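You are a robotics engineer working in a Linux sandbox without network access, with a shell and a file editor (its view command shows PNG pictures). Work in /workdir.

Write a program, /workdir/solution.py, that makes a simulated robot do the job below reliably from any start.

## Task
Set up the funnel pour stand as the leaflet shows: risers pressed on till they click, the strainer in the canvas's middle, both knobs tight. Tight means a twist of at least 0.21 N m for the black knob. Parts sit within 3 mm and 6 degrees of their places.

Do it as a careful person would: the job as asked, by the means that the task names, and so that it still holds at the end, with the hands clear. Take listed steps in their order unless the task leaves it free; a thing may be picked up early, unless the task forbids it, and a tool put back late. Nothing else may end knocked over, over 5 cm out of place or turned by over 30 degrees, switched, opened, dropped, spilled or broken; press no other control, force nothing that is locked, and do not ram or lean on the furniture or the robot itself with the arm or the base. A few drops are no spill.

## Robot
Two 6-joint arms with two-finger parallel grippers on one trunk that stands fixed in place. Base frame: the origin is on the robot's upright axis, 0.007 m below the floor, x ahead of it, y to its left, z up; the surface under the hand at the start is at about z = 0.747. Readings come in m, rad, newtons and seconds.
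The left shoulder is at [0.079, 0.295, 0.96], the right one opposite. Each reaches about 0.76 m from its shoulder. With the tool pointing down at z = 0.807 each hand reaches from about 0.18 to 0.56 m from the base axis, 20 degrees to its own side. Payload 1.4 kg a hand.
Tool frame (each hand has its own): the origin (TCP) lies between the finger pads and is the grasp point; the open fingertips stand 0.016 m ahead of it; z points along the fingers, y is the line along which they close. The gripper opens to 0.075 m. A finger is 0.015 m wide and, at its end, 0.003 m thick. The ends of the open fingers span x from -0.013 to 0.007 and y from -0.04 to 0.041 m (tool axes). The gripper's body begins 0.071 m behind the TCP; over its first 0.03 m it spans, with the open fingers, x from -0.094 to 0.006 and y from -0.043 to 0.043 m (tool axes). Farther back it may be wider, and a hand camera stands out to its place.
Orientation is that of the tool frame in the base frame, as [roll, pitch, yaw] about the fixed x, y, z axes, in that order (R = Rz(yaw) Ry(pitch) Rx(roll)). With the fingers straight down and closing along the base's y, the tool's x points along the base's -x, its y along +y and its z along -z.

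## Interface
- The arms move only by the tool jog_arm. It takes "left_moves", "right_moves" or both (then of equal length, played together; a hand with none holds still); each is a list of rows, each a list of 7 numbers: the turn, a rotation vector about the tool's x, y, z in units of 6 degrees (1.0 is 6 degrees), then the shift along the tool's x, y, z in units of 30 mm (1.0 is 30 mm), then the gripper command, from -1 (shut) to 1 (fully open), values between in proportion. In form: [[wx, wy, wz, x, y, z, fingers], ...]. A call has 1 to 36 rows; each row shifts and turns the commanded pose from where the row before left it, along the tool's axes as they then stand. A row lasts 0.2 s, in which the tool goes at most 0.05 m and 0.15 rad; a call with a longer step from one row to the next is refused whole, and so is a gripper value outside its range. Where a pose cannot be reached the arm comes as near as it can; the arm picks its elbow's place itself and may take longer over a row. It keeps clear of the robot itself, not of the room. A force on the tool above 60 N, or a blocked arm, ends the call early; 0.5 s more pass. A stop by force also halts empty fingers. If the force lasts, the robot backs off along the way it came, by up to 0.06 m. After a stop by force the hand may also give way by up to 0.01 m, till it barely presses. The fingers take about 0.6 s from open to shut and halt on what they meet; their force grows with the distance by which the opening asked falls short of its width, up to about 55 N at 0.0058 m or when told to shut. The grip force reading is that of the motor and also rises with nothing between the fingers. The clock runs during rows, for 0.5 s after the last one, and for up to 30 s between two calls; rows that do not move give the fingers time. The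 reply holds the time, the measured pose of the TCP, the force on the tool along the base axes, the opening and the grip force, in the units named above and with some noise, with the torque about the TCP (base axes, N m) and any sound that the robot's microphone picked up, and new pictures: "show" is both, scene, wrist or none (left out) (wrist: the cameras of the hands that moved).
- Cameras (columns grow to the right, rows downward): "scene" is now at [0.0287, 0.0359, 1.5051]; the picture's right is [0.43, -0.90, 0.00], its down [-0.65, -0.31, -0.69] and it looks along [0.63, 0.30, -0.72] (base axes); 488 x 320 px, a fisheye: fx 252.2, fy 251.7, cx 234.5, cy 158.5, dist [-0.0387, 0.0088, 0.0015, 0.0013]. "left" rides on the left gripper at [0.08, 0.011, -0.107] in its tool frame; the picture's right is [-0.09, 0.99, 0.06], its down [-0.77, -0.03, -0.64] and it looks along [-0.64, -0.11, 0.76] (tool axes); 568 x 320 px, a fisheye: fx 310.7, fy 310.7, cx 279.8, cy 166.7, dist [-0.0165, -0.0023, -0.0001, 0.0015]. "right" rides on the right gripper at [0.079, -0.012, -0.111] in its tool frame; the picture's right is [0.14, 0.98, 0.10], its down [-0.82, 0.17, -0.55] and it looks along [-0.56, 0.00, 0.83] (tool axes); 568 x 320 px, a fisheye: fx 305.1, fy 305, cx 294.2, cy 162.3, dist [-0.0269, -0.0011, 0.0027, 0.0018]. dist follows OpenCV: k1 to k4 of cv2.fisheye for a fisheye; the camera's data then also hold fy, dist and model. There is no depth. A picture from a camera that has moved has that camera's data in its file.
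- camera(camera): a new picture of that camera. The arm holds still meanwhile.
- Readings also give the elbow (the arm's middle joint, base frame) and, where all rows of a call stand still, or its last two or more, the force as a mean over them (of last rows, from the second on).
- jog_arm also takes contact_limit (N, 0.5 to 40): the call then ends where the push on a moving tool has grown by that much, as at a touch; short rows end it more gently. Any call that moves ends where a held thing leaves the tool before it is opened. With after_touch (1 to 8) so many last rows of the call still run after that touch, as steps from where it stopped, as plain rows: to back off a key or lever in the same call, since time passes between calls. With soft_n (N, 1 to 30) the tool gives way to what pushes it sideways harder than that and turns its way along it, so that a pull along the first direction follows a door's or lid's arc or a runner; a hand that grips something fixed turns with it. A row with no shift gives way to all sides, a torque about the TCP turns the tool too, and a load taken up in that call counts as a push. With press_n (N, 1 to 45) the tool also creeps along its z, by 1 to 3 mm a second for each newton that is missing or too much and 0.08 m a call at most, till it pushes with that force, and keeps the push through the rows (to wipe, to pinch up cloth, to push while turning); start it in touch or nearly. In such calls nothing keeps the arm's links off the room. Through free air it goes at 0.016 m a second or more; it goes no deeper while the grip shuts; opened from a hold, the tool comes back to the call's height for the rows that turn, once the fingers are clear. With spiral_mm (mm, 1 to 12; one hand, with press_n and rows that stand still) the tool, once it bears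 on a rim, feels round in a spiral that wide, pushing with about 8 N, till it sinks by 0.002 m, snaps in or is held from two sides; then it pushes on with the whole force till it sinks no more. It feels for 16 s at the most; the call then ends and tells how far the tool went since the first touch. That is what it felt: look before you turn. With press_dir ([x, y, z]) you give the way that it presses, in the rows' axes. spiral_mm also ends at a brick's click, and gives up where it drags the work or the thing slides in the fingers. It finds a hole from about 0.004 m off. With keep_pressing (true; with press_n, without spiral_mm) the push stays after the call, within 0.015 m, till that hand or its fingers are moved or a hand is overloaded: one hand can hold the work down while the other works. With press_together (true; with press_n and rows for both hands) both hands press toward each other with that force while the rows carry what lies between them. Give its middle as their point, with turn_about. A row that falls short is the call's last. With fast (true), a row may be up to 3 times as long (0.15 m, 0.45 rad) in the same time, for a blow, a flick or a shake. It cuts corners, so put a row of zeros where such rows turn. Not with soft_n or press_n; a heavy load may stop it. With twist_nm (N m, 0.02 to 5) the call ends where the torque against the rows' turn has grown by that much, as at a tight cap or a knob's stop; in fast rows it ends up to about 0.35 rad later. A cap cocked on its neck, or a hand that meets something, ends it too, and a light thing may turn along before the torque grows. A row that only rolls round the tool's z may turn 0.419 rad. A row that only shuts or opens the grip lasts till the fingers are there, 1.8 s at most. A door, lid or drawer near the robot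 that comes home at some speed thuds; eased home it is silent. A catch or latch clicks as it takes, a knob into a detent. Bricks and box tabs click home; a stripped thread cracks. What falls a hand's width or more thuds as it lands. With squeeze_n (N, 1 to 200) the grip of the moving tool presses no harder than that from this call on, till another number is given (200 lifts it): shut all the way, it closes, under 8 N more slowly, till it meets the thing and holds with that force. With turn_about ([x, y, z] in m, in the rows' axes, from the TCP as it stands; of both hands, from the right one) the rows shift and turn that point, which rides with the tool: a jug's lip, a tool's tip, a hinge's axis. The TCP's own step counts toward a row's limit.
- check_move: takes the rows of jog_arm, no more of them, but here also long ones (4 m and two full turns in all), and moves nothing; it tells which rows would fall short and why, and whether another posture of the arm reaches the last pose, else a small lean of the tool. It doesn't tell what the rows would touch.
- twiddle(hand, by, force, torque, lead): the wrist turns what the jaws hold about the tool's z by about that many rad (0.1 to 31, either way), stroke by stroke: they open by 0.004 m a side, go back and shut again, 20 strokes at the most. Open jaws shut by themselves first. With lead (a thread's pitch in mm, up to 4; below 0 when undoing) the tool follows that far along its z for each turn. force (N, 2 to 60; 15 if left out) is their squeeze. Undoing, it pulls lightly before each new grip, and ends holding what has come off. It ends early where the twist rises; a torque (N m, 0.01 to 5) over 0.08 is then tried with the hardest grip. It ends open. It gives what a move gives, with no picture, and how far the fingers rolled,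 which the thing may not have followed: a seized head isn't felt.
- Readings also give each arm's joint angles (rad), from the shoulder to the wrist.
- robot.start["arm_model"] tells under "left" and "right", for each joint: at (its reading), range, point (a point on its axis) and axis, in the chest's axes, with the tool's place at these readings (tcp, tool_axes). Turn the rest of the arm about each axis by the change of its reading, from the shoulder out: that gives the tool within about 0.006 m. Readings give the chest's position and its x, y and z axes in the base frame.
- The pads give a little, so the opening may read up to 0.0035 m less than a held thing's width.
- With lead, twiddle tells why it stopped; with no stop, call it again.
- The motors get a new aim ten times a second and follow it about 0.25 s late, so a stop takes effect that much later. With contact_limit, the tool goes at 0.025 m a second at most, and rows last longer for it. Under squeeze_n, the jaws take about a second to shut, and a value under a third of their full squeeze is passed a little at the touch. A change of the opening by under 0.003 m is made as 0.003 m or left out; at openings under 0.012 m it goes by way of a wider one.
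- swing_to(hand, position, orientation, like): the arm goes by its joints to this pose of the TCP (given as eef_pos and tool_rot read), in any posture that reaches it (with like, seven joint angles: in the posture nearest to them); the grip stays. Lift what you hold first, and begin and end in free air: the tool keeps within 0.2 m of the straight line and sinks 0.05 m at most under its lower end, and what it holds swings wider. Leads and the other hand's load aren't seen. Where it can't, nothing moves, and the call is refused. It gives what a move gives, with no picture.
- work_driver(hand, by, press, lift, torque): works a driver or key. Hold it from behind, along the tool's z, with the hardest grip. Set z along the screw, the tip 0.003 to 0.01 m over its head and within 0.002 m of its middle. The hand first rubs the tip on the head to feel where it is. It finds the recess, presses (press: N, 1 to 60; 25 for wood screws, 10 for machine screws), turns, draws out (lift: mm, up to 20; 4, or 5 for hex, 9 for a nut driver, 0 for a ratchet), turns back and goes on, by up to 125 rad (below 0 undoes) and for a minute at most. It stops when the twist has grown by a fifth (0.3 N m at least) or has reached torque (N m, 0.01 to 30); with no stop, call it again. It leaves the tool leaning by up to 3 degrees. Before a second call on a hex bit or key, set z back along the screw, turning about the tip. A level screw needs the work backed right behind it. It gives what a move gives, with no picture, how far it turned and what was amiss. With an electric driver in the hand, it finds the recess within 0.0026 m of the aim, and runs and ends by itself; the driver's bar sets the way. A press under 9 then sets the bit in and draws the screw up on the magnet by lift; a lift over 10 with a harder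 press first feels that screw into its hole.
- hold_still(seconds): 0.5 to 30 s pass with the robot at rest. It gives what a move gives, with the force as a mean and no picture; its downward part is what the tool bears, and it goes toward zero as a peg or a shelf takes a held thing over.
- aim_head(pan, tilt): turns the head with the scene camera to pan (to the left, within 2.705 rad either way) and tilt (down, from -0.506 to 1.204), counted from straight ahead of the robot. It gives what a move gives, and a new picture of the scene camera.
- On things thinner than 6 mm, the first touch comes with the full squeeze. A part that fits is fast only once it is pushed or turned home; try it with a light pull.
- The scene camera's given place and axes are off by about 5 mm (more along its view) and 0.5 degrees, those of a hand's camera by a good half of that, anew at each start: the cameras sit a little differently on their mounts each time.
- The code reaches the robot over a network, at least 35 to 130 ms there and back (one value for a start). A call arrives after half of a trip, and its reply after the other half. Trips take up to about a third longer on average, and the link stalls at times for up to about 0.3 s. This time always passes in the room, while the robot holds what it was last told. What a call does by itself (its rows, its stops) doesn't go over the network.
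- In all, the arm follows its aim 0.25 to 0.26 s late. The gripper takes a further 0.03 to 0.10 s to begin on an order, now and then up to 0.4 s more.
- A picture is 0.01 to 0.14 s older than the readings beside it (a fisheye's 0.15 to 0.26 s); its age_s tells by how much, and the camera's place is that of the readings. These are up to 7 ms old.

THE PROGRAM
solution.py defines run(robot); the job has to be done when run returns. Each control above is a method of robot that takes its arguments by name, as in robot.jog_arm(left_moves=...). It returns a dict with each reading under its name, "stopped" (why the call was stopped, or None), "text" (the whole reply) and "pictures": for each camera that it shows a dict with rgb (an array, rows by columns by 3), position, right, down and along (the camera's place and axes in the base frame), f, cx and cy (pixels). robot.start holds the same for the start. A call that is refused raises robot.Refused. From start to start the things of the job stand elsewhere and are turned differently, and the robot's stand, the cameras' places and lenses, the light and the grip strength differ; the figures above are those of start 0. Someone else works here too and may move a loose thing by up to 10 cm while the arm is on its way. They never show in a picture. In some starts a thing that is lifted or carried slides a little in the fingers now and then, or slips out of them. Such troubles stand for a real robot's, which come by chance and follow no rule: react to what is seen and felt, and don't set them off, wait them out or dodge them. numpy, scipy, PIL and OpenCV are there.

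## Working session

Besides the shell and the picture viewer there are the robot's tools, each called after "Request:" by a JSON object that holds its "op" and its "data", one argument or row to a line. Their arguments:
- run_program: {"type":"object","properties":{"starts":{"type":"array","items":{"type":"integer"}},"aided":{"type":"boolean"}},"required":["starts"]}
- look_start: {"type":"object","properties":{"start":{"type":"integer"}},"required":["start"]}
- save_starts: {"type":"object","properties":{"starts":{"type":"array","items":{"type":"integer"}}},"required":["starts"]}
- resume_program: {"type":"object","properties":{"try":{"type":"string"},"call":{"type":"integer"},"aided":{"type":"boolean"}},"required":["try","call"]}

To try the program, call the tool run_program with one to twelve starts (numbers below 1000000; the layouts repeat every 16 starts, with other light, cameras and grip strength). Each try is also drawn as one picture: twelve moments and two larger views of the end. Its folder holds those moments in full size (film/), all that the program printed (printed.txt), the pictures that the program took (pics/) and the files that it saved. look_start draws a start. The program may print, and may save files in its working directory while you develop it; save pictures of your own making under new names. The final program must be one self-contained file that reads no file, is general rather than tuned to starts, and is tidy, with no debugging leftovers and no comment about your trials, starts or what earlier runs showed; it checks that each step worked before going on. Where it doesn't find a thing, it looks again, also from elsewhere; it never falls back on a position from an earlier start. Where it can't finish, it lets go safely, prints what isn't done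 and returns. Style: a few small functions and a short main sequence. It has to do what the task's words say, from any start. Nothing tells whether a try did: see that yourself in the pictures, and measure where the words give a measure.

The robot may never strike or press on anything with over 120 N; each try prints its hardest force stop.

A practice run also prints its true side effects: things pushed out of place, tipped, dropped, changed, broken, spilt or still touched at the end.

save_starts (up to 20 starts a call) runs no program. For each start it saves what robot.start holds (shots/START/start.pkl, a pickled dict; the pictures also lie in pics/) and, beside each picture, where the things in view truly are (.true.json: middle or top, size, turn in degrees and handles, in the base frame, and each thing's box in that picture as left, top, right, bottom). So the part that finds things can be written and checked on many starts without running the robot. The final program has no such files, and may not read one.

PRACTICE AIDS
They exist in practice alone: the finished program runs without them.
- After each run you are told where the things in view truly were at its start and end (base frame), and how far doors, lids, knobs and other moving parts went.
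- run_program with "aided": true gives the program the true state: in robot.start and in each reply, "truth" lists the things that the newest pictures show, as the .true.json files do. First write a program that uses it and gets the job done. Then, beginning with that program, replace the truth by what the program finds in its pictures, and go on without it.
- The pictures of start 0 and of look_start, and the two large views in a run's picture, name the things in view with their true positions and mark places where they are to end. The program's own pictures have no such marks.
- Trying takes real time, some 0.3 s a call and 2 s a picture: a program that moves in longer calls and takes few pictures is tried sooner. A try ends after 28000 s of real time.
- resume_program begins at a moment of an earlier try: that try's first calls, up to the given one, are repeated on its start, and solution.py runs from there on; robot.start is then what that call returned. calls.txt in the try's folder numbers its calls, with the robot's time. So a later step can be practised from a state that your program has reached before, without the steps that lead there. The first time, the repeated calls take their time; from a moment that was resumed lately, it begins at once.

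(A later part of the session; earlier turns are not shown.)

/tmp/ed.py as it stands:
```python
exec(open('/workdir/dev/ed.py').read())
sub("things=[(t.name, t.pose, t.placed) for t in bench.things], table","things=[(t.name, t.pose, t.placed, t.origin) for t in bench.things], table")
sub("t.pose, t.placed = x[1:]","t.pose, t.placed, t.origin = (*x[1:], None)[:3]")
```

```bash
cd /workdir && cat src/h_steps.py src/i_main.py; cat dev/build.sh dev/full.py dev/ed.py
```

```text
# ---------------------------------------------------------------- the leaflet's steps

TAPS = MM * np.vstack([np.zeros((2, 3)), ring(1.7, 0, sides=6)[[0, 3, 5, 2, 4, 1]], ring(3.2, 0, sides=8)[np.arange(8) * 3 % 8]])
CANVAS_SEAT, STUD_TIP, PITCH = 38.5 * MM, 6 * MM, 1.25 * MM
NOTCH, TIGHT = np.pi / 16, 0.29  # a knob is turned notch by notch (rad) till its twist has grown by so much (N m)


def feel_in(arm, seat, rim):
    """Lowers the held part onto its seat; as long as it stays up on the rim, lifts it and tries again close by.

    It passes the rim on the shoulder's own arc, which it keeps to however that joint jerks."""
    for offset in TAPS:
        mouth, arc = shift(offset) @ over(arm, seat, rim), arm.levers(arm.q, apply(arm.hold, arm.held.kind.foot))[1, :3]
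        arm.settle(shift(7 * MM * arc / arc[2]) @ mouth, NEAR * [1, 1, 1.3, 1.5, 1.5, 1])
        if arm.touch(mouth, 2 * MM, arc / arc[2]) < -2 * MM and tap(arm, seat, offset) > 0.25 * rim:
            sight(arm)
        log("tapped", np.multiply(offset, 1000), off_seat(arm, seat) * 1000, rel(arm.held))
        height = off_seat(arm, seat)[2]
        if -TOO_LOW < height < 0.6 * rim or arm.bench.clicked:
            return
        arm.move(shift((0.008 + max(rim - height, 0)) * Z) @ arm.tool)
        sight(arm)
    raise Trouble("the %s doesn't go in" % arm.held.name)


def take_by_nub(arm, pose):
    """Moves the fingers up a riser that stands on its peg, till their tips bear on its shoulder."""
    arm.grip(0.044)
    arm.hold = shift(np.array([3, 0, 16]) * MM - apply(arm.hold, 0.03 * Z)) @ arm.hold
    tool = pose @ inv(arm.hold)
    arm.settle(shift(0.01 * Z) @ tool, NEAR * [1.5, 1.5, 1.3, 1, 1, 3])
    arm.grip(0.022)
    height = arm.touch(tool, 0.01)
    arm.grip(0)
    log("nub", height * 1000, arm.width, rel(arm.held))


def press_riser(arm, seat):
    """Sets the riser on its peg and pushes ever harder till it clicks. For more than the pads would bear, it is taken by its nub."""
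    bench = arm.bench
    try:
        line_up(arm, seat, 0.018)
        feel_in(arm, seat, 0.0097)
    except Trouble:
        if not bench.clicked:
            raise
    pose = bench.use(arm).held.pose
    for attempt, forces in enumerate([(6, 12, 20, 28), (14, 28, 34, 40, 45, 50), (28, 40, 45, 50, 54)]):
        if attempt:
            take_by_nub(arm, pose)
        base = arm.q
        for force in *forces, 0:
            with suppress(Trouble):  # a hard push may be reported as a blocked arm
                arm.push(base, force * (not bench.clicked))
            log("push", force, off_seat(arm, seat) * 1000, arm.reply[arm.name + "_wrist_force"], arm.width)
            if bench.clicked:
                return


def lay_canvas(arm, seat):
    """The hand can't lie flat so low. It hooks the far side behind the risers' nubs, sinks with a loose grip and draws the fingers off."""
    def tilted(tilt, pull=0.0):
        return nearest(shift(CANVAS_SEAT * Z) @ CANVAS.turns, seat) @ shift((0.055 - pull) * X) @ spin(Y, tilt) @ shift(-0.052 * X)

    dip, last = angle(seat[:3, 2], Z), 8 * DEG
    line_up(arm, tilted(dip), 0.016)
    arm.settle(over(arm, tilted(dip)), 1.5 * NEAR)
    log("down", rel(arm.held))
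    arm.grip(0, 3)
    start, (hooked, free) = arm.tool, (over(arm, tilted(last, pull) @ prised(dip - last), -0.003) for pull in (0.01, 0.045))
    P = STATE.get('P', UPRIGHT)
    for goal, pace in *((nudged(start, part * gap(start, hooked)), 0.005) for part in (0.33, 0.67, 1)), (free, 0.01), (free, 0.01):
        if arm.width > 0.008:
            with suppress(Trouble):  # the canvas is meant to leave the fingers
                arm.move(goal, pace)
            log("hooked", rel(arm.held), arm.width, gap(arm.tool, goal)[:3] * 1000, gap(P, STATE.get('P', UPRIGHT))[:2] * 1000)
    arm.hold = inv(arm.tool) @ arm.bench.pan.pose @ tilted(0, 0.003)


def stand_strainer(arm, seat):
    line_up(arm, seat, 0.009)
    for attempt in range(6):
        arm.settle(over(arm, seat, 4 * MM))
        arm.settle(over(arm, seat, 0.5 * MM), NEAR * [1, 1, 0.5, 1, 1, 2])
        sight(arm)
        log("set", off_seat(arm, seat) * 1000, rel(arm.held))
        if norm(off_seat(arm, seat)[:3] * [1, 1, 0.5]) < (1.1 + 0.2 * attempt) * MM:
            return


def stand_post(arm, seat):
    """The post goes in leaning, one corner first; drawn into the socket's corner, it is set upright."""
    def foot(lean, slide, height):
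        tipped = shift((0.01 + slide) * corner) @ turn(lean * DEG * unit(np.cross(Z, corner))) @ shift(-0.01 * corner)
        return over(arm, seat @ tipped, height)

    for corner in sorted(box(1, 1, 0)[::2], key=lambda corner: -arm.hold[2, :3] @ corner):
        line_up(arm, seat, 0.036)
        arm.settle(foot(8, -3 * MM, 0.034), NEAR * 1.6)
        height = arm.touch(foot(8, -3 * MM, 0), -0.015)
        log("corner", corner, height * 1000, rel(arm.held))
        for lean, slide, sink in (8, 0, 2), (8, 3, 3), (4, 3, 4), (0, 2, 6), (0, 0, 9):
            arm.move(foot(lean, slide * MM, height - sink * MM), 0.004)
        if tap(arm, seat) < 0.012:
            return
        arm.move(over(arm, seat, 0.045))
    raise Trouble("the post doesn't go in")


def lay_bridge(arm, seat):
    """The end by the hand goes on first. Held loosely, the other end is swung to and fro till it drops on its stud."""
    def swung(rise, swing=0, along=0):
        ends = spin(Z, swing / (2 * SPAN)) @ spin(Y, -rise / (2 * SPAN))
        return seat @ shift(BRIDGE.foot + along * MM * X) @ ends @ shift(-BRIDGE.foot)

    for _ in range(4):
        line_up(arm, swung(20), 0.024)
        feel_in(arm, swung(20), 0.016)
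        sight(arm)
        for alongs in (0,), (2, -2):
            arm.settle(over(arm, swung(12), 3 * MM), NEAR * [1, 1, 1, 0.6, 0.6, 0.4])
            arm.grip(0, 2)
            for along, swing in [*itertools.product(alongs, (0, 6, -6)), (0, 0)]:
                arm.move(over(arm, swung(0, swing, along), 3 * MM), 0.003)
            arm.grip(0)
            seen = sight(arm)
            ends = apply(inv(arm.bench.pan.pose @ seat) @ arm.held.pose, np.outer([1, -1], BRIDGE.foot))
            log("swung", ends.ravel() * 1000, rel(arm.held))
            if seen and abs(ends[:, 2]).max() < 0.009:
                return
        arm.move(shift(0.03 * Z) @ arm.tool, 0.005)
    raise Trouble("the bridge doesn't go on")


def takes_bridge_along(arm, seat):
    """Tries the held knob with a light pull: on its thread it lifts the bridge's end."""
    bench, low, (bridge,) = arm.bench, arm.tool, arm.bench.named("bridge")
    view = arm.look()
    view.others = bench.cover(bridge)
    before = track(view, BRIDGE.shape, bridge.pose, [0.005, 0.005, 0.001, 0.008, 0.008, 0.03], 10)[0]
    arm.settle(shift(0.012 * Z) @ low, NEAR * [3, 3, 1.3, 2, 2, 3])
    view = arm.look()
    view.others, rise = bench.cover(bridge), arm.tool[2, 3] - low[2, 3]
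    way = bench.pan.pose[:3, 0] * np.sign(seat[0, 3])
    lifted = nudged(before, rise * np.r_[Z / 2, np.cross(way, Z) / (2 * SPAN * MM)])
    stayed, came = (fit([view], BRIDGE.shape, pose, [0.5 * MM] * 3 + [0.003] * 3, widths=(2.5, 1.3))[1] for pose in (before, lifted))
    log("pull", rise * 1000, stayed, came, rel(arm.held), rel(bridge))
    return came > stayed or rise < 5 * MM


def tighten(arm, arc):
    """Turns a threaded knob down stroke by stroke; toward the thread's end it goes notch by notch and feels the twist.

    The knob is tight when the twist has ended a stroke, and is there again at once in a new grip."""
    turns, higher, twists, stiff = 0.0, 1.5 * MM, [], False
    for _ in range(300 // (len(arc) - 1)):
        level = higher + max(STUD_TIP - MM - PITCH * turns, 0)
        with suppress(Trouble):
            arm.grip(0.055)
            back = arc[norm(arc - inv(arm.bench.pan.pose) @ arm.held.pose, axis=(1, 2)).argmin()::-1]
            arm.follow(arm.joints(over(arm, back, level + MM)))
            arm.relax()
            arm.settle(over(arm, arc[0], level), NEAR * [2, 2, 1.2, 2, 2, 3])
            arm.grip(0, KNOB.squeeze)
            if not 0.025 < arm.width < 0.0335:  # the fingers have slid off its top, or have the bridge
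                higher = np.clip(higher + 2 * MM * np.sign(arm.width - 0.03), -4 * MM, 8 * MM)
                log("  regrip", arm.width, rel(arm.held))
                continue
            notches, retry = 4 if turns < 3.5 else 1, stiff
            for count, path in enumerate(arm.joints(over(arm, arc[1:], level)).reshape(-1, notches, 6)):
                twists.append(arm.follow(path, 0.012)[arm.name + "_moment"][2])
                turns += notches * NOTCH / (2 * np.pi)
                stiff = twists[-1] > np.median(twists) + TIGHT
                if stiff:
                    break
            log("  stroke", count, twists[-4:], arm.width, rel(arm.held))
            if stiff and retry and count < 2:
                log("tight", turns, np.median(twists), twists[-6:], rel(arm.held))
                return
    let_go(arm)
    raise Failure("a knob doesn't get tight")


def screw_knob(arm, seat):
    """Starts the knob on its thread with the longest stroke that the arm has room for, then tightens it."""
    circle = seat @ spin(Z, -NOTCH * np.arange(48))
    cost = arm.effort(over(arm, circle), 0.055, arm.held) + strain(arm.joints(over(arm, circle, 0.03)))
    arc = circle[min((slice(first, first + count + 1) for first in range(0, 32, 2) for count in (4, 8, 12)),
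                     key=lambda part: cost[part].max() - 4 * np.log(part.stop - part.start))]
    log("arc", len(arc), cost[:32:2])
    for count, offset in enumerate(TAPS[1:]):
        if count % 3 == 0:
            line_up(arm, arc[0], STUD_TIP + 0.008)
        arm.bench.use(arm).settle(shift(offset) @ over(arm, arc[0], STUD_TIP + 5 * MM))
        height = tap(arm, arc[0], offset)
        arm.follow(arm.joints(shift(offset) @ over(arm, arc[1:], height - MM)))
        if takes_bridge_along(arm, seat):
            arm.settle(over(arm, arc[-1], STUD_TIP - MM), 2 * NEAR)
            return tighten(arm, arc)
    raise Trouble("the knob doesn't catch its thread")


def hang_funnel(arm, seat):
    line_up(arm, seat, 0.034)
    feel_in(arm, seat, 0.0255)


# Each step: the part, its seats in the pan's frame (mm; the orange stripe is at -y) and how it goes on.
STEPS = [("riser", box(PEG, PEG, (PAN_FLOOR, PAN_FLOOR))[::2], press_riser),
         ("canvas", [(0, 0, 38.5)], lay_canvas),
         ("strainer", [(0, 0, 55.5)], stand_strainer),
         ("post", [(SPAN, 0, PAN_FLOOR), (-SPAN, 0, PAN_FLOOR)], stand_post),
         ("bridge", [(0, 0, 134.5)], lay_bridge),
         ("knob", [(SPAN, 0, 144.5), (-SPAN, 0, 144.5)], screw_knob),
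         ("purple funnel", [(-56, 0, 119)], hang_funnel),
         ("white funnel", [(0, 0, 119)], hang_funnel),
         ("teal funnel", [(56, 0, 119)], hang_funnel)]


# ---------------------------------------------------------------- the job

def bring(bench, thing, seat):
    """Gets a thing into a hand that can take it to its seat. Returns that arm and the seat, turned to suit it."""
    for passes in range(7):
        if not bench.holder:
            if not (thing.perched or locate(bench, thing, sure=FOUND if passes else SURE)):
                raise Trouble("the %s isn't to be found" % thing.name)
            thing.badly_held = awkwardness(bench, thing) > 20
            if thing.centre[0] > 0.45 and awkwardness(bench, thing) > 45 and not len(pinches(bench, thing)):
                rake(bench, thing)
                continue
            arm, grip, grasp, _, _ = plan(bench, thing, bench.pan.pose @ seat)
            pick(arm, thing, grip, grasp)
        bench.holder.look()
        arm, _, _, pose, last = plan(bench, thing, bench.pan.pose @ seat)
        if last:
            snap(bench, "holding " + thing.name)
            return arm, inv(bench.pan.pose) @ pose
        set_down(arm, pose)
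    raise Trouble("no good hold on the %s" % thing.name)


def recover(bench, put_back):
    """After a setback: gets the hands clear and finds the stand anew."""
    for arm in bench.arms:
        if not arm.away:
            arm.relax()
            if arm.held and (arm.opening or arm.width < 0.008):
                arm.held.pose, arm.held = arm.tool @ arm.hold, None
            if not (arm.held or arm.opening):
                arm.grip(arm.width + 0.014)
            arm.move(shift(0.03 * Z) @ arm.tool if arm.held else arm.tool @ shift(-BACK * Z))
    if bench.holder and put_back:
        set_down(bench.holder, bench.holder.held.origin)
    survey_stand(bench)


def install(bench, name, seat, fasten):
    """Puts a part of that name on a seat, and starts over after each setback."""
    thing = bench.holder and bench.holder.held
    for bench.setbacks in range(8):
        try:
            if bench.setbacks and not thing.perched:
                recover(bench, bench.setbacks % 2 == 0 and thing.kind is not CANVAS)
            if not (bench.holder or thing and thing.perched):
                thing = min((t for t in bench.named(name) if not t.placed), key=lambda t: awkwardness(bench, t))
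            arm, turned = bring(bench, thing, seat)
            bench.clicked = False
            fasten(arm, turned)
            let_go(arm)
            if thing.kind is KNOB or thing.kind is RISER and bench.clicked or is_seated(bench, thing, seat):
                if thing.kind is RISER and not bench.clicked:
                    bench.doubts.append("a riser stands on its peg, but didn't click")
                thing.pose, thing.placed = nearest(bench.pan.pose @ seat @ thing.kind.turns, thing.pose), True
                log("DONE", name, rel(thing))
                snap(bench, name)
                return
        except (Trouble, bench.robot.Refused) as trouble:
            log("SETBACK", name, trouble)
    raise Trouble("the %s isn't in its place" % name)


def run(robot):
    bench = unsnap(robot) if robot.start["clock"] > 5 else Bench(robot)
    STATE["bench"] = bench
    try:
        if not bench.pan.placed:
            take_stock(bench)
            snap(bench, "calibrated")
        for name, places, fasten in STEPS:
            for place in sorted(np.multiply(places, MM), key=lambda place: -apply(bench.pan.pose, place)[0]):
                if not any(t.placed and norm(apply(bench.pan.pose, place) - t.pose[:3, 3]) < 0.01 for t in bench.named(name)):
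                    install(bench, name, shift(place), fasten)
        print("Not finished: %s." % "; ".join(bench.doubts) if bench.doubts else "The stand is set up.")
    except (Failure, robot.Refused) as failure:
        print("Not finished: %s. Not in place: %s." % (failure, ", ".join(t.name for t in bench.things if t.kind.grips is not None and not t.placed)))
        with suppress(Failure, robot.Refused):
            recover(bench, True)
    with suppress(Failure, robot.Refused):
        bench.use(None)
#!/bin/bash
# build.sh eN [023/14:368 ...]
cd /workdir; cat src/[a-y]_*.py dev/hook.py dev/$1.py > solution.py; shift
python3 - "$@" >> solution.py <<'PY'
import sys,re
S=[]
for a in sys.argv[1:]:
    run,call=a.split(':');run='runs/'+run.replace('/','_start')
    clock=float(re.search(r'([\d.]+) #%s SNAP'%call,open(run+'/log.txt').read()).group(1))
    S.append((clock,int(call),open(f'{run}/snap{call}.pkl','rb').read()))
print('SNAPS =',S)
PY
python3 dev/check.py
STATE['until'] = 4600
run = wrap(run)
import glob
def sub(old,new,count=1):
    hits=[f for f in glob.glob('/workdir/src/*.py')+['/workdir/dev/hook.py'] if old in open(f).read()]
    assert len(hits)==1 and open(hits[0]).read().count(old)==count,(old,hits)
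    s=open(hits[0]).read();open(hits[0],'w').write(s.replace(old,new))
def redef(head,new):
    """replaces the def/class starting with `head`"""
    hits=[f for f in glob.glob('/workdir/src/*.py')+['/workdir/dev/hook.py'] if '\n'+head in open(f).read()];assert len(hits)==1,(head,hits)
    L=open(hits[0]).read().split('\n');i=[k for k,l in enumerate(L) if l.startswith(head)];assert len(i)==1,(head,i);i=i[0]
    ind=len(head)-len(head.lstrip());j=i+1
    while j<len(L) and (not L[j].strip() or len(L[j])-len(L[j].lstrip())>ind): j+=1
    while not L[j-1].strip(): j-=1
    L[i:j]=new.strip('\n').split('\n') if new else [];open(hits[0],'w').write('\n'.join(L))
```

```bash
cd /workdir && cat dev/hook.py && cat dev/L.sh dev/R.sh dev/fun.py
```

```text
# ---- development hooks
import pickle, time, traceback
np.set_printoptions(precision=2, suppress=True, linewidth=220)
np.set_printoptions(precision=1)
LOG, LINES, STATE, ROOM = [], [], {}, {}
def log(*a):
    open('log.txt', 'a').write("%6.1f #%d " % (STATE.get('clock', 0), STATE.get('calls', 0)) + " ".join("%.3f" % x if isinstance(x, float) else str(x) for x in a) + "\n")
class Spy:
    def __init__(s, robot): s.r = robot; s.start = robot.start; s.Refused = robot.Refused; s.see(robot.start)
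    def see(s, r):
        STATE['clock'] = r.get('clock', STATE.get('clock', 0))
        if r.get('truth'):
            STATE['truth'] = r['truth']
            for t in r['truth']:
                if t['name'] == 'drip pan': STATE['P'] = true_pose(t, PAN)
    def __getattr__(s, n):
        def call(**k):
            STATE['calls'] = STATE.get('calls', 0) + 1
            if STATE['calls'] > STATE.get('cap', 1e9) or STATE['clock'] > STATE.get('until', 1e9): raise TimeoutError('cap')
            if LOG and 'things' in LOG[-1]: LOG[-1]['after'] = [(t.name, t.pose) for t in STATE['bench'].things]
            r = getattr(s.r, n)(**k); s.see(r)
            if LOG: pickle.dump(LOG.pop(), open('log.pkl', 'ab'))
            LOG.append(dict(n=n, k=k, r=r, i=STATE['calls']))
            if 'clock' in r:
                extra = [l for l in r['text'].split('\n') if not l.startswith(('clock', 'left_', 'right_', 'chest', 'head', 'left joints', 'right joints'))]
                extra = [l for l in extra if not ('so far' in l and l in LINES)]; LINES.extend(l for l in extra if 'so far' in l)
                if extra: log('   >', n, ' | '.join(extra))
            return r
        return call
_look = Arm.look
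def look(self):
    v = _look(self); b = STATE['bench'] = self.bench
    LOG[-1].update(pose=v.pose, tool=self.tool, width=self.width, q=self.q, aim=self.aim, mount=self.mount, table=b.table, things=[(t.name, t.pose) for t in b.things], tag=STATE.get('tag'), held=self.held and self.held.name, hold=self.hold)
    return v
Arm.look = look
def true_pose(t, kind):
    return shift(t['centre']) @ spin(Z, (t['yaw'] + (180 if kind is POST else 0)) * DEG) @ spin(Y, t['tilt'] * DEG) @ shift(-kind.shape.centre[2] * Z)
KINDS = {'drip pan': PAN, 'primed canvas': CANVAS, 'pink strainer': STRAINER, 'square post': POST, 'oak bridge': BRIDGE, 'purple funnel': FUNNEL, 'white funnel': FUNNEL, 'teal funnel': FUNNEL, 'yellow riser': RISER, 'black knob': KNOB, 'funnel stand': STAND}
def wrap(main):
    def run(robot):
        try: main(Spy(robot))
        except Exception: print(traceback.format_exc().split('\n')[-2][:100]); log(' / '.join(l.strip()[20:] for l in traceback.format_exc().split('\n') if 'File' in l), traceback.format_exc().split('\n')[-2])
        finally:
            import resource
            log('cpu', int(time.process_time()), 'MB', resource.getrusage(0).ru_maxrss // 1000); pickle.dump(LOG.pop(), open('log.pkl', 'ab'))
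    return run
PANS = [(.50,.19),(.45,-.01),(.59,.04),(.42,.065),(.54,-.02),(.45,.05),(.50,.25),(.56,-.06),(.54,-.10),(.56,.03),(.56,.045),(.40,.11),(.555,-.07),(.45,.03),(.46,.03),(.47,.08)]
YAWS = [-89,-84,88,-91,83,-83,-73,-79,-88,-74,-77,-87,-90,90,76,-97]
def layout(P):
    return int(np.argmin(norm(np.array(PANS) - P[:2, 3], axis=1) * 300 + abs(np.array(YAWS) - np.arctan2(P[1, 0], P[0, 0]) / DEG)))
def truly(thing):
    c = [true_pose(t, thing.kind) for t in STATE.get('truth', []) if thing.name in t['name']]
    return min(c, key=lambda T: norm(T[:3, 3] - thing.pose[:3, 3])) if c else None
def rel(thing):
    T = truly(thing)
    if T is None or 'P' not in STATE: return ''
    T = inv(STATE['P']) @ T
    b = STATE['bench']; c = thing.kind.shape.centre; B = inv(b.pan.pose) @ (b.holder.tool @ b.holder.hold if b.holder and b.holder.held is thing else thing.pose)
    return 'TRUE %s tilt %.0f yaw %.0f ERR %s' % ((apply(T, c) - c).round(4) * 1000, angle(T[:3, 2], Z) / DEG, np.arctan2(T[1, 0], T[0, 0]) / DEG, (apply(B, c) - apply(T, c)).round(4) * 1000)
def snap(bench, tag):
    S = dict(things=[(t.name, t.pose, t.placed, t.origin) for t in bench.things], table=bench.table, top=bench.top, P=STATE.get('P'), off=bench.head_error,
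             arms=[dict({k: getattr(a, k) for k in ('error', 'aim', 'opening', 'hold', 'mount')}, held=a.held and bench.things.index(a.held)) for a in bench.arms])
    pickle.dump(S, open('snap%d.pkl' % (STATE['calls']), 'wb')); log('SNAP', tag)
def unsnap(robot):
    _, STATE['calls'], S = min(SNAPS, key=lambda s: abs(s[0] - robot.start['clock'])); S = pickle.loads(S)
    robot.start['pictures'] = {h: robot.camera(camera=h)['pictures'][h] for h in ('left', 'right')}
    STATE['bench'] = bench = Bench(robot); bench.things += [Thing('support', k, WOOD) for k in (REST, TRESTLE)]
    for t, x in zip(bench.things, S['things']): t.pose, t.placed, t.origin = (*x[1:], None)[:3]
    bench.table, bench.top, STATE['P'], bench.head_error = S['table'], S['top'], S['P'], S['off']
    for a, d in zip(bench.arms, S['arms']):
        a.__dict__.update(d); a.held = a.held and bench.things[a.held]; a.note(robot.start)
    return bench
#!/bin/bash
# L.sh run/start pattern [tail]
grep -E "$2" /workdir/runs/${1/\//_start}/log.txt | cut -c8- | tr -s ' ' | sed 's/array//g; s/\[ /[/g' | cut -c1-${4:-190} | tail -${3:-40}
#!/bin/bash
# R.sh run/start from to [exclude-regex] [width]
awk -v a=$2 -v b=$3 '{n=substr($2,2)+0} n>=a && n<=b' /workdir/runs/${1/\//_start}/log.txt | grep -vE "${4:-trim|review}" | grep -vE "> [a-z_]+ (stops|hardest press of base, trunk or arm) so far: [0-9]+( N)?$" | cut -c8- | tr -s ' ' | sed 's/array//g; s/\[ /[/g; s/; the commanded pose is now the measured one//' | cut -c1-${5:-190}
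import re,glob,numpy as np,sys
rows=[]
for f in sorted(glob.glob('/workdir/runs/%s_start*/log.txt'%sys.argv[1])):
    cur=None
    for l in open(f):
        l=re.sub(r'\[ +','[',l)
        m=re.search(r'plan (\w+) funnel .* grip (\d+) \S+ \[.*?\] \[(.*?)\]',l)
        if m:
            g=-float(m.group(3).split()[2])
            cur=[g,f[14:-8].replace('_start','/')[1:],m.group(1)[0]]
        elif ' plan ' in l: cur=None
        if cur is None: continue
        m=re.search(r'watch (\d+) \d+ (\S+)',l)
        if m: cur.append('w%.0f'%(float(m.group(2))))
        m=re.search(r'tapped .*?\] \[(.*?)\] TRUE \[(.*?)\] tilt (\d+)',l)
        if m: cur.append('%.0f|%.0f,t%s'%(float(m.group(1).split()[2]),float(m.group(2).split()[2])-119,m.group(3)))
        if 'DONE' in l or ' check ' in l and len(cur)>3: rows.append(cur);cur=None
import itertools
for g,rs in itertools.groupby(sorted(rows),key=lambda r:r[0]): print(g,'; '.join(' '.join(r[1:]) for r in rs))
```

```bash
cd /workdir && dev/R.sh 056/7 1795 1870 "trim|review|cross" 200 | head -70
```

```text
#1796 felt [0. 0. 0.] [-0.4 1.3 -3. 4.5 1.5 3.1] TRUE [-55.7 1.7 115. ] tilt 1 yaw -51 ERR [-0.6 -0.5 1. ]
#1796 tapped [0. 0. 0.] [-0.4 1.3 -3. 4.5 1.5 3.1] TRUE [-55.7 1.7 115. ] tilt 1 yaw -51 ERR [-0.6 -0.5 1. ]
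#1804 anchor 0.631 [-1.7 -0.4 0.1 5.6 -12.1 0.7]
#1804 check purple funnel 0.476 0.575 6.182 [0.7 0.2 -4.8 9.6 23.7 48.5] TRUE [-55.7 1.7 115. ] tilt 0 yaw -52 ERR [-0.9 2.1 3. ]
#1804 DONE purple funnel TRUE [-55.7 1.7 115. ] tilt 0 yaw -52 ERR [-0.3 -1.7 4. ]
#1804 SNAP purple funnel
#1807 locate white funnel 0.588 (([0.2, -0.8, 0. ]), ([0., 0., 1.]))
#1807 plan white funnel take [1.8 inf] put [2.2 11.2] total 10.312 spot 109 arm 0 grip 7 1.756 [0.9 0. -0.4] [0. -0.1 -1. ] [0.4 -0.2 0.8]
#1810 refit white funnel 0.467 [5. 2.8 0.6 -9.6 -4.3 36.4]
#1813 refit white funnel 0.302 [3.9 -0.5 0.9 -0.4 -0.2 -21.3]
#1813 SETBACK white funnel the white funnel isn't where it was seen
#1818 stand 0.500 0.495 [-3.8 -0.6 1.6 2.3 -4.9 -4.3] False
#1821 locate white funnel 0.583 (([-3.6, -0.2, -1. ]), ([0., 0., 1.]))
#1821 plan white funnel take [2.2 inf] put [3. 11.6] total 11.585 spot 109 arm 0 grip 7 2.248 [0.9 -0. -0.4] [0. -0.1 -1. ] [0.4 -0.2 0.8]
#1824 refit white funnel 0.355 [7.8 0.3 0.7 0.5 -0.5 -138. ]
#1827 refit white funnel 0.284 [0.4 -2.1 2. 4.1 0.2 -82.3]
#1827 SETBACK white funnel the white funnel isn't where it was seen
#1832 stand 0.492 0.492 [-3.6 -0.7 1.4 2. -6.6 -6.1] False
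#1835 locate white funnel 0.569 (([-7.9, -0.1, -1.3]), ([0., 0., 1.]))
#1835 plan white funnel take [2. inf] put [3. 11.6] total 11.338 spot 109 arm 0 grip 7 2.001 [0.9 -0. -0.4] [0. -0.1 -1. ] [0.4 -0.2 0.8]
#1838 refit white funnel 0.365 [8.9 -0.2 1.8 -0.4 -0.1 -152.5]
#1841 refit white funnel 0.317 [-6.4 -1.7 -0.5 -11.8 -0.1 93. ]
#1841 SETBACK white funnel the white funnel isn't where it was seen
#1846 stand 0.495 0.495 [-3.7 -0.7 1.4 2. -6.3 -5.6] False
#1849 locate white funnel 0.556 (([-9.1, 0.3, -2. ]), ([0., 0., 1.]))
#1849 plan white funnel take [2.3 inf] put [3. 11.6] total 11.612 spot 109 arm 0 grip 7 2.274 [0.9 -0. -0.4] [0. -0.1 -1. ] [0.4 -0.2 0.8]
#1852 refit white funnel 0.369 [8.9 -1.8 1.9 -2.2 -0.6 -139.7]
#1855 refit white funnel 0.259 [-0.8 -0.4 0.9 1.4 0.3 -69.2]
#1855 SETBACK white funnel the white funnel isn't where it was seen
#1860 stand 0.493 0.493 [-3.7 -0.7 1.5 1.8 -6.2 -5.8] False
#1863 locate white funnel 0.564 (([-8.6, 2. , -1.3]), ([0., 0., 1.]))
#1863 plan white funnel take [2.5 inf] put [3. 11.6] total 11.866 spot 109 arm 0 grip 7 2.529 [0.9 0. -0.4] [0. -0.1 -1. ] [0.4 -0.2 0.8]
#1866 refit white funnel 0.372 [8.2 -0.6 0.9 -1.8 -0.6 -166. ]
#1869 refit white funnel 0.328 [-5.5 -1.6 0.9 -11. -0.5 51. ]
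```

```bash
cd /workdir && cat dev/show.py | head -40; python3 dev/show.py 2 1.5 0 056/7:1807,1810,1813,1869
```

```text
"""show.py cols scale crop run:call[,call] ...   (draws the things as believed at the next look if '+' follows)"""
exec(open('/workdir/dev/vz.py').read())
import sys
KINDS = dict([k[:2] for k in KIT])
ims=[];sc=float(sys.argv[2]);crop=int(sys.argv[3])
for a in sys.argv[4:]:
    run,calls=a.split(':');run=run.replace('/','_start');V={v.i:v for v in looks(run,only=[int(c.rstrip('-')) for c in calls.split(',')])}
    for c in calls.split(','):
        v=V[int(c.rstrip('-'))];items=[] if c[-1]=='-' else [(PAN_DETAIL if n=='drip pan' else KINDS[n].shape,p) for n,p in v.e.get('after',v.e['things']) if p is not None and n in KINDS]
        ims.append(lab(draw(v,items,sc,(apply(v.e['tool'],.025*Z),crop) if crop else None),f'{run} #{c}'))
grid(ims,int(sys.argv[1]))
```

```bash
cd /workdir && cat src/b_view.py
```

```text
# ---------------------------------------------------------------- pictures

RESTING = [0.01, 0.01, 0.004, 0.012, 0.012, 0.2]  # how far a thing on the table may differ from a guess
OPPONENT = np.array([[0.33, 0.33, 0.33], [1.0, -1.0, 0.0], [0.4, 0.4, -0.8]], np.float32)


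def gradients(rgb):
    smooth, level = cv2.GaussianBlur(rgb, (0, 0), 0.8), cv2.GaussianBlur(rgb, (0, 0), 5) + 20
    return [cv2.transform(cv2.Sobel(smooth, -1, a, 1 - a, scale=0.125) / level, OPPONENT) for a in (1, 0)]


def edginess(gx, gy, nx, ny):
    """From 0 to 1: how clearly the gradients show an edge across a normal."""
    across, along = (np.sqrt(np.einsum("ijk,ijk->ij", g, g)) for g in (gx * nx + gy * ny, gx * ny - gy * nx))
    strength = np.maximum(across - 0.7 * along, 0)
    return strength / (strength + 0.03)


def tint(rgb):
    """Redness, yellowness and brightness, as logarithms."""
    r, g, b = np.moveaxis(np.log(rgb + 12), -1, 0)
    return np.stack([r - g, (r + g) / 2 - b, np.max([r, g, b], axis=0)], axis=-1)


class View:
    """One picture, with its lens, the camera's pose and the things (shape, pose) that may block it."""

    def __init__(self, picture):
        self.rgb = np.ascontiguousarray(picture["rgb"][..., :3], np.float32)
        self.size = np.array(self.rgb.shape[1::-1])
        self.focal = np.array([picture["f"], picture.get("fy", picture["f"])])
        self.centre = np.array([picture["cx"], picture["cy"]])
        self.lens = np.r_[np.asarray(picture["dist"])[::-1], 1.0]
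        self.pose = frame(picture["right"], picture["down"], picture["along"], picture["position"])
        self.blockers, self.others = [], []
        self.gradients = gradients(self.rgb)

    def pixels(self, local):
        r = np.maximum(np.hypot(local[..., 0], local[..., 1]), 1e-9)
        theta = np.minimum(np.arctan2(r, local[..., 2]), 1.5)
        return local[..., :2] * (theta * np.polyval(self.lens, theta ** 2) / r)[..., None] * self.focal + self.centre

    def project(self, points):
        return self.pixels(apply(inv(self.pose), points))

    def rays(self, pixels):
        flat = (np.asarray(pixels, float) - self.centre) / self.focal
        theta = bent = norm(flat, axis=-1, keepdims=True)
        for _ in range(5):
            theta = bent / np.polyval(self.lens, theta ** 2)
        return np.concatenate([unit(flat) * np.sin(theta), np.cos(theta)], axis=-1) @ self.pose[:3, :3].T

    def on_level(self, pixels, z):
        rays = self.rays(pixels)
        return self.pose[:3, 3] + rays * (z - self.pose[2, 3]) / np.minimum(rays[..., 2:], -1e-3)

    def sample(self, image, pixels):
        grid = np.asarray(pixels, np.float32)
        out = cv2.remap(image, grid.reshape(len(grid), -1, 2), None, cv2.INTER_LINEAR, borderMode=cv2.BORDER_REPLICATE)
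        return out.reshape(grid.shape[:-1] + image.shape[2:])

    def shows(self, points):
        uv = self.project(points)
        clear = ((uv > 3) & (uv < self.size - 4)).all(axis=1) & (norm((uv - self.centre) / self.focal, axis=1) < 0.98)
        clear[clear] = ~hidden(self.blockers + self.others, points[clear], self.pose[:3, 3])
        return clear

    def outline(self, shape, pose):
        """The shape's visible edge samples: own points, pixels, normals in the picture and lengths."""
        index = shape.outline(apply(inv(pose), self.pose[:3, 3]))
        index = index[self.shows(apply(pose, shape.points[index]))]
        points, half = shape.points[index], shape.tangents[index] / 2
        a, uv, b = self.project(apply(pose, np.array([points - half, points, points + half])))
        return points, uv, unit(b - a) @ [[0, 1], [-1, 0]], np.minimum(norm(b - a, axis=1), 6)

    def edginess(self, pixels, normals):
        """Edginess across each sample's normal, at pixels given as samples by places."""
        return edginess(*(self.sample(g, pixels) for g in self.gradients), *normals.T.astype(np.float32)[..., None, None])


class Edges:
    """The edges that a picture offers near a shape's outline, and how a pose agrees with them."""

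    def __init__(self, view, shape, pose, reach):
        self.view = view
        self.points, self.uv, self.normals, self.length = view.outline(shape, pose)
        steps = np.arange(-reach - 1, reach + 2)
        e = np.zeros((0, len(steps)))
        if len(self.uv):
            e = view.edginess(self.uv[:, None] + self.normals[:, None] * steps[:, None], self.normals)
        before, here, after = e[:, :-2], e[:, 1:-1], e[:, 2:]
        self.strength = np.where((here >= before) & (here > after), np.maximum(here - 0.12, 0), 0)
        self.offsets = steps[1:-1] + np.clip((after - before) / (4 * here - 2 * before - 2 * after + 1e-6), -0.5, 0.5)

    def travel(self, local_pose):
        return ((self.view.pixels(apply(local_pose, self.points)) - self.uv) * self.normals).sum(axis=1)

    def match(self, travel, width):
        """For each sample: how far off its likeliest edge lies (pixels), and that edge's weight."""
        miss = self.offsets - travel[:, None]
        weight = self.strength * np.exp(-0.5 * (miss / width) ** 2)
        rows, best = np.arange(len(miss)), weight.argmax(axis=1)
        return miss[rows, best], weight[rows, best]


def fit(views, shape, pose, slack, prior=None, widths=(5, 2.5, 1.3)):
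    """Fits a shape's edges to pictures. slack is the prior pose's uncertainty: three shifts and three turns, or six such steps.

    Returns the pose, a score from 0 to 1 and the information matrix that the pictures gave."""
    prior = pose if prior is None else prior
    stiffness = inv(slack.T @ slack if np.ndim(slack) == 2 else np.diag(np.square(slack)))
    for width in widths:
        found = [Edges(view, shape, pose, int(2 * width + 2)) for view in views]
        for _ in range(4):
            info, pull, score, total = np.zeros((6, 6)), np.zeros(6), 0.0, 10.0
            trials = [pose] + [nudged(pose, 1e-5 * e) for e in np.eye(6)]
            for edges in found:
                back = inv(edges.view.pose)
                travel = np.array([edges.travel(back @ T) for T in trials])
                slope = (travel[1:] - travel[0]) / 1e-5
                miss, weight = edges.match(travel[0], width)
                weighted = slope * weight * edges.length / (6 * width ** 2)
                info, pull = info + weighted @ slope.T, pull + weighted @ miss
                score, total = score + weight @ edges.length, total + edges.length.sum()
            pose = nudged(pose, np.linalg.solve(info + stiffness, pull + stiffness @ gap(pose, prior)))
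    return pose, score / total, info


def slide(view, shape, pose, reach, count=1):
    """The best shifts of the shape's outline over the picture, as turns about the camera."""
    _, uv, normals, length = view.outline(shape, pose)
    if len(uv) < 8:
        return [np.eye(4)]
    keep = slice(None, None, 1 + len(uv) // 200)
    uv, normals, length = uv[keep], normals[keep], length[keep]
    eye, rays = view.pose[:3, 3], view.rays(uv)
    middle = unit(rays.mean(axis=0))
    first = unit(np.cross(middle, view.pose[:3, 0]))
    axes = np.array([first, np.cross(middle, first)]) / view.focal[0]
    flow = np.stack([view.project(eye + rays + np.cross(axis, rays)) - uv for axis in axes], axis=1)
    steps = np.arange(-(reach // 2), reach // 2 + 1) * 2.0
    grid = np.stack(np.meshgrid(steps, steps), axis=-1).reshape(-1, 2)
    score = (length @ view.edginess(uv[:, None] + grid @ flow, normals)).reshape(len(steps), -1).astype(np.float32)
    peaks = np.where(score >= cv2.dilate(score, np.ones((5, 5))), score, 0).ravel()
    return [shift(eye) @ turn(grid[i] @ axes) @ shift(-eye) for i in np.argsort(-peaks)[:count]]


def likeness(view, colour, table, points):
    """From 0 to 1: how much the picture at these points has a colour (low and high tints) and not the table's."""
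    seen = tint(view.sample(view.rgb, view.project(points)))
    relative = seen - table[2] * Z
    alike = np.exp(-0.5 * (((relative - relative.clip(*colour)) / [0.08, 0.1, 0.15]) ** 2).sum(axis=-1))
    if colour is not WOOD:
        alike *= 1 - np.exp(-0.5 * (((seen - table) / [0.08, 0.1, 0.4]) ** 2).sum(axis=-1))
    return np.where(view.shows(points.reshape(-1, 3)).reshape(alike.shape), alike, 0.1).astype(np.float32)


def sweep(view, shape, poses, span, coloured):
    """Slides a shape's outline at each pose over a top view of the table. Returns the best matches as (score, pose)."""
    eye = view.pose[:3, 3]
    middle = np.r_[poses[0][:2, 3], apply(poses[0], shape.points)[:, 2].mean()]
    cell = max(0.8 * norm(middle - eye) / view.focal[0], min(shape.radius / 22, 0.004))
    (nx, ny), rim = (np.array(span) / cell).astype(int), int(1.8 * shape.radius / cell)
    plane = middle + np.moveaxis(np.mgrid[-nx - rim:nx + rim + 1, -ny - rim:ny + rim + 1, 0:1][..., 0], 0, -1) * cell
    shown = view.shows(plane.reshape(-1, 3)).reshape(plane.shape[:2])
    gy, gx = gradients(view.sample(cv2.GaussianBlur(view.rgb, (0, 0), 0.4 * cell * view.focal[0] / norm(middle - eye)), view.project(plane)))
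    edges = [np.where(shown, edginess(gx, gy, *np.float32([np.sin(a), -np.cos(a)])), 0.2) for a in np.arange(12) * np.pi / 12]
    alike, scores = coloured(plane), []
    for pose in poses:
        index = shape.outline(apply(inv(pose), eye))
        ends = apply(pose, shape.points[index] + np.multiply.outer([-0.5, 0.5], shape.tangents[index])) - eye
        a, b = (ends * (middle[2] - eye[2]) / ends[..., 2:] + eye - middle)[..., :2] / cell
        length = np.cumsum(norm(b - a, axis=1))
        even = np.searchsorted(length, np.linspace(0, length[-1], 64))
        places, ways = ((a + b)[even] / 2).clip(-rim, rim), np.round(np.arctan2(*(b - a)[even].T[::-1]) * 12 / np.pi).astype(int) % 12
        inside = 0.55 * places[::4] + 0.45 * places.mean(axis=0)
        outline = sum(edges[k][i:i + 2 * nx + 1, j:j + 2 * ny + 1] for k, (i, j) in zip(ways, places.round().astype(int) + rim))
        colour = sum(alike[i:i + 2 * nx + 1, j:j + 2 * ny + 1] for i, j in inside.round().astype(int) + rim)
        scores.append(outline * np.sqrt(colour))
    scores = np.array(scores)
    peaks = np.argwhere(scores >= np.maximum(maximum_filter(scores, 7, mode="wrap"), 0.7 * scores.max()))
    peaks = peaks[np.argsort(-scores[tuple(peaks.T)])[:5]]
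    return [(scores[k, i, j], shift((i - nx) * cell, (j - ny) * cell, 0) @ poses[k]) for k, i, j in peaks]


def search(view, thing, centre, span):
    """The likeliest resting pose of a thing within span (x, y) of a point on the table, and its score."""
    kind, best = thing.kind, (0.0, None)
    around = centre + np.mgrid[-1:1:15j, -1:1:15j, 0:1].reshape(3, -1).T * (np.r_[span, 0] + kind.shape.radius)
    around = around[view.shows(around)]
    if len(around) < 10:
        return best
    coloured = partial(likeness, view, thing.colour, np.median(tint(view.sample(view.rgb, view.project(around))), axis=0))
    matches = []
    for rest in kind.rests:
        yaws = np.arange(0, 360 // kind.sides if abs(rest[2, 2]) > 0.99 else 360, 7.5 if kind.shape.radius < 0.1 else 3) * DEG
        odds = 1.0 if rest is kind.rests[0] else 0.88
        matches += [(odds * score, odds, pose) for score, pose in sweep(view, kind.shape, shift(centre) @ spin(Z, yaws) @ rest, span, coloured)]
    for _, odds, start in sorted(matches, key=lambda match: -match[0])[:7]:
        if kind.shape.half[2] * norm(start[:2, 3] - centre[:2]) > 2 * MM * (view.pose[2, 3] - centre[2]):  # a tall thing looks different there
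            start = sweep(view, kind.shape, start[None], (0.02, 0.02), coloured)[0][1]
        pose, score, _ = fit([view], kind.shape, start, RESTING, widths=(3, 2, 1.3))
        inside = apply(pose, 0.55 * kind.shape.points + 0.45 * kind.shape.points.mean(axis=0))
        best = max(best, (odds * score * np.sqrt(coloured(inside).mean()), pose), key=lambda found: found[0])
    return best


def stud_first(view, thing, pose):
    """Turns a post's pose end for end where the picture shows its stud at the other end."""
    def evidence(pose):
        stud = apply(pose, np.outer([0.133, 0.136, 0.139], Z))
        sight, before = unit(view.pose[:3, 3] - stud[1]), 0 if thing.pose is None else 0.04 * thing.pose[:3, 2] @ pose[:3, 2]
        if not (view.shows(stud).all() and -0.55 < sight @ pose[:3, 2] < 0.7):
            return before
        across = np.outer([-0.008, 0, 0.008], unit(np.cross(sight, pose[:3, 2])))
        left, middle, right = tint(view.sample(view.rgb, view.project(stud + across[:, None]))).mean(axis=1) * [2, 1.5, 1]
        return before + min(norm(middle - left), norm(middle - right)) - 0.22

    return max(pose, pose @ shift(POST_LENGTH * MM * Z) @ spin(X, np.pi), key=evidence) if thing.kind is POST else pose


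def track(view, shape, pose, slack, reach, spread=(0, 0, 0, 0, 0, 0)):
    """Fits a shape that lies within reach pixels of a pose, or of poses spread around it. Returns pose and score."""
    starts = [nudged(pose, np.array(step)) for step in itertools.product(*({-s, 0, s} for s in spread))]
    fits = [fit([view], shape, move @ start, slack, start)[:2]
            for start in starts for move in [np.eye(4), *slide(view, shape, start, reach, 2)]]
    return max(fits, key=lambda found: found[1])
```

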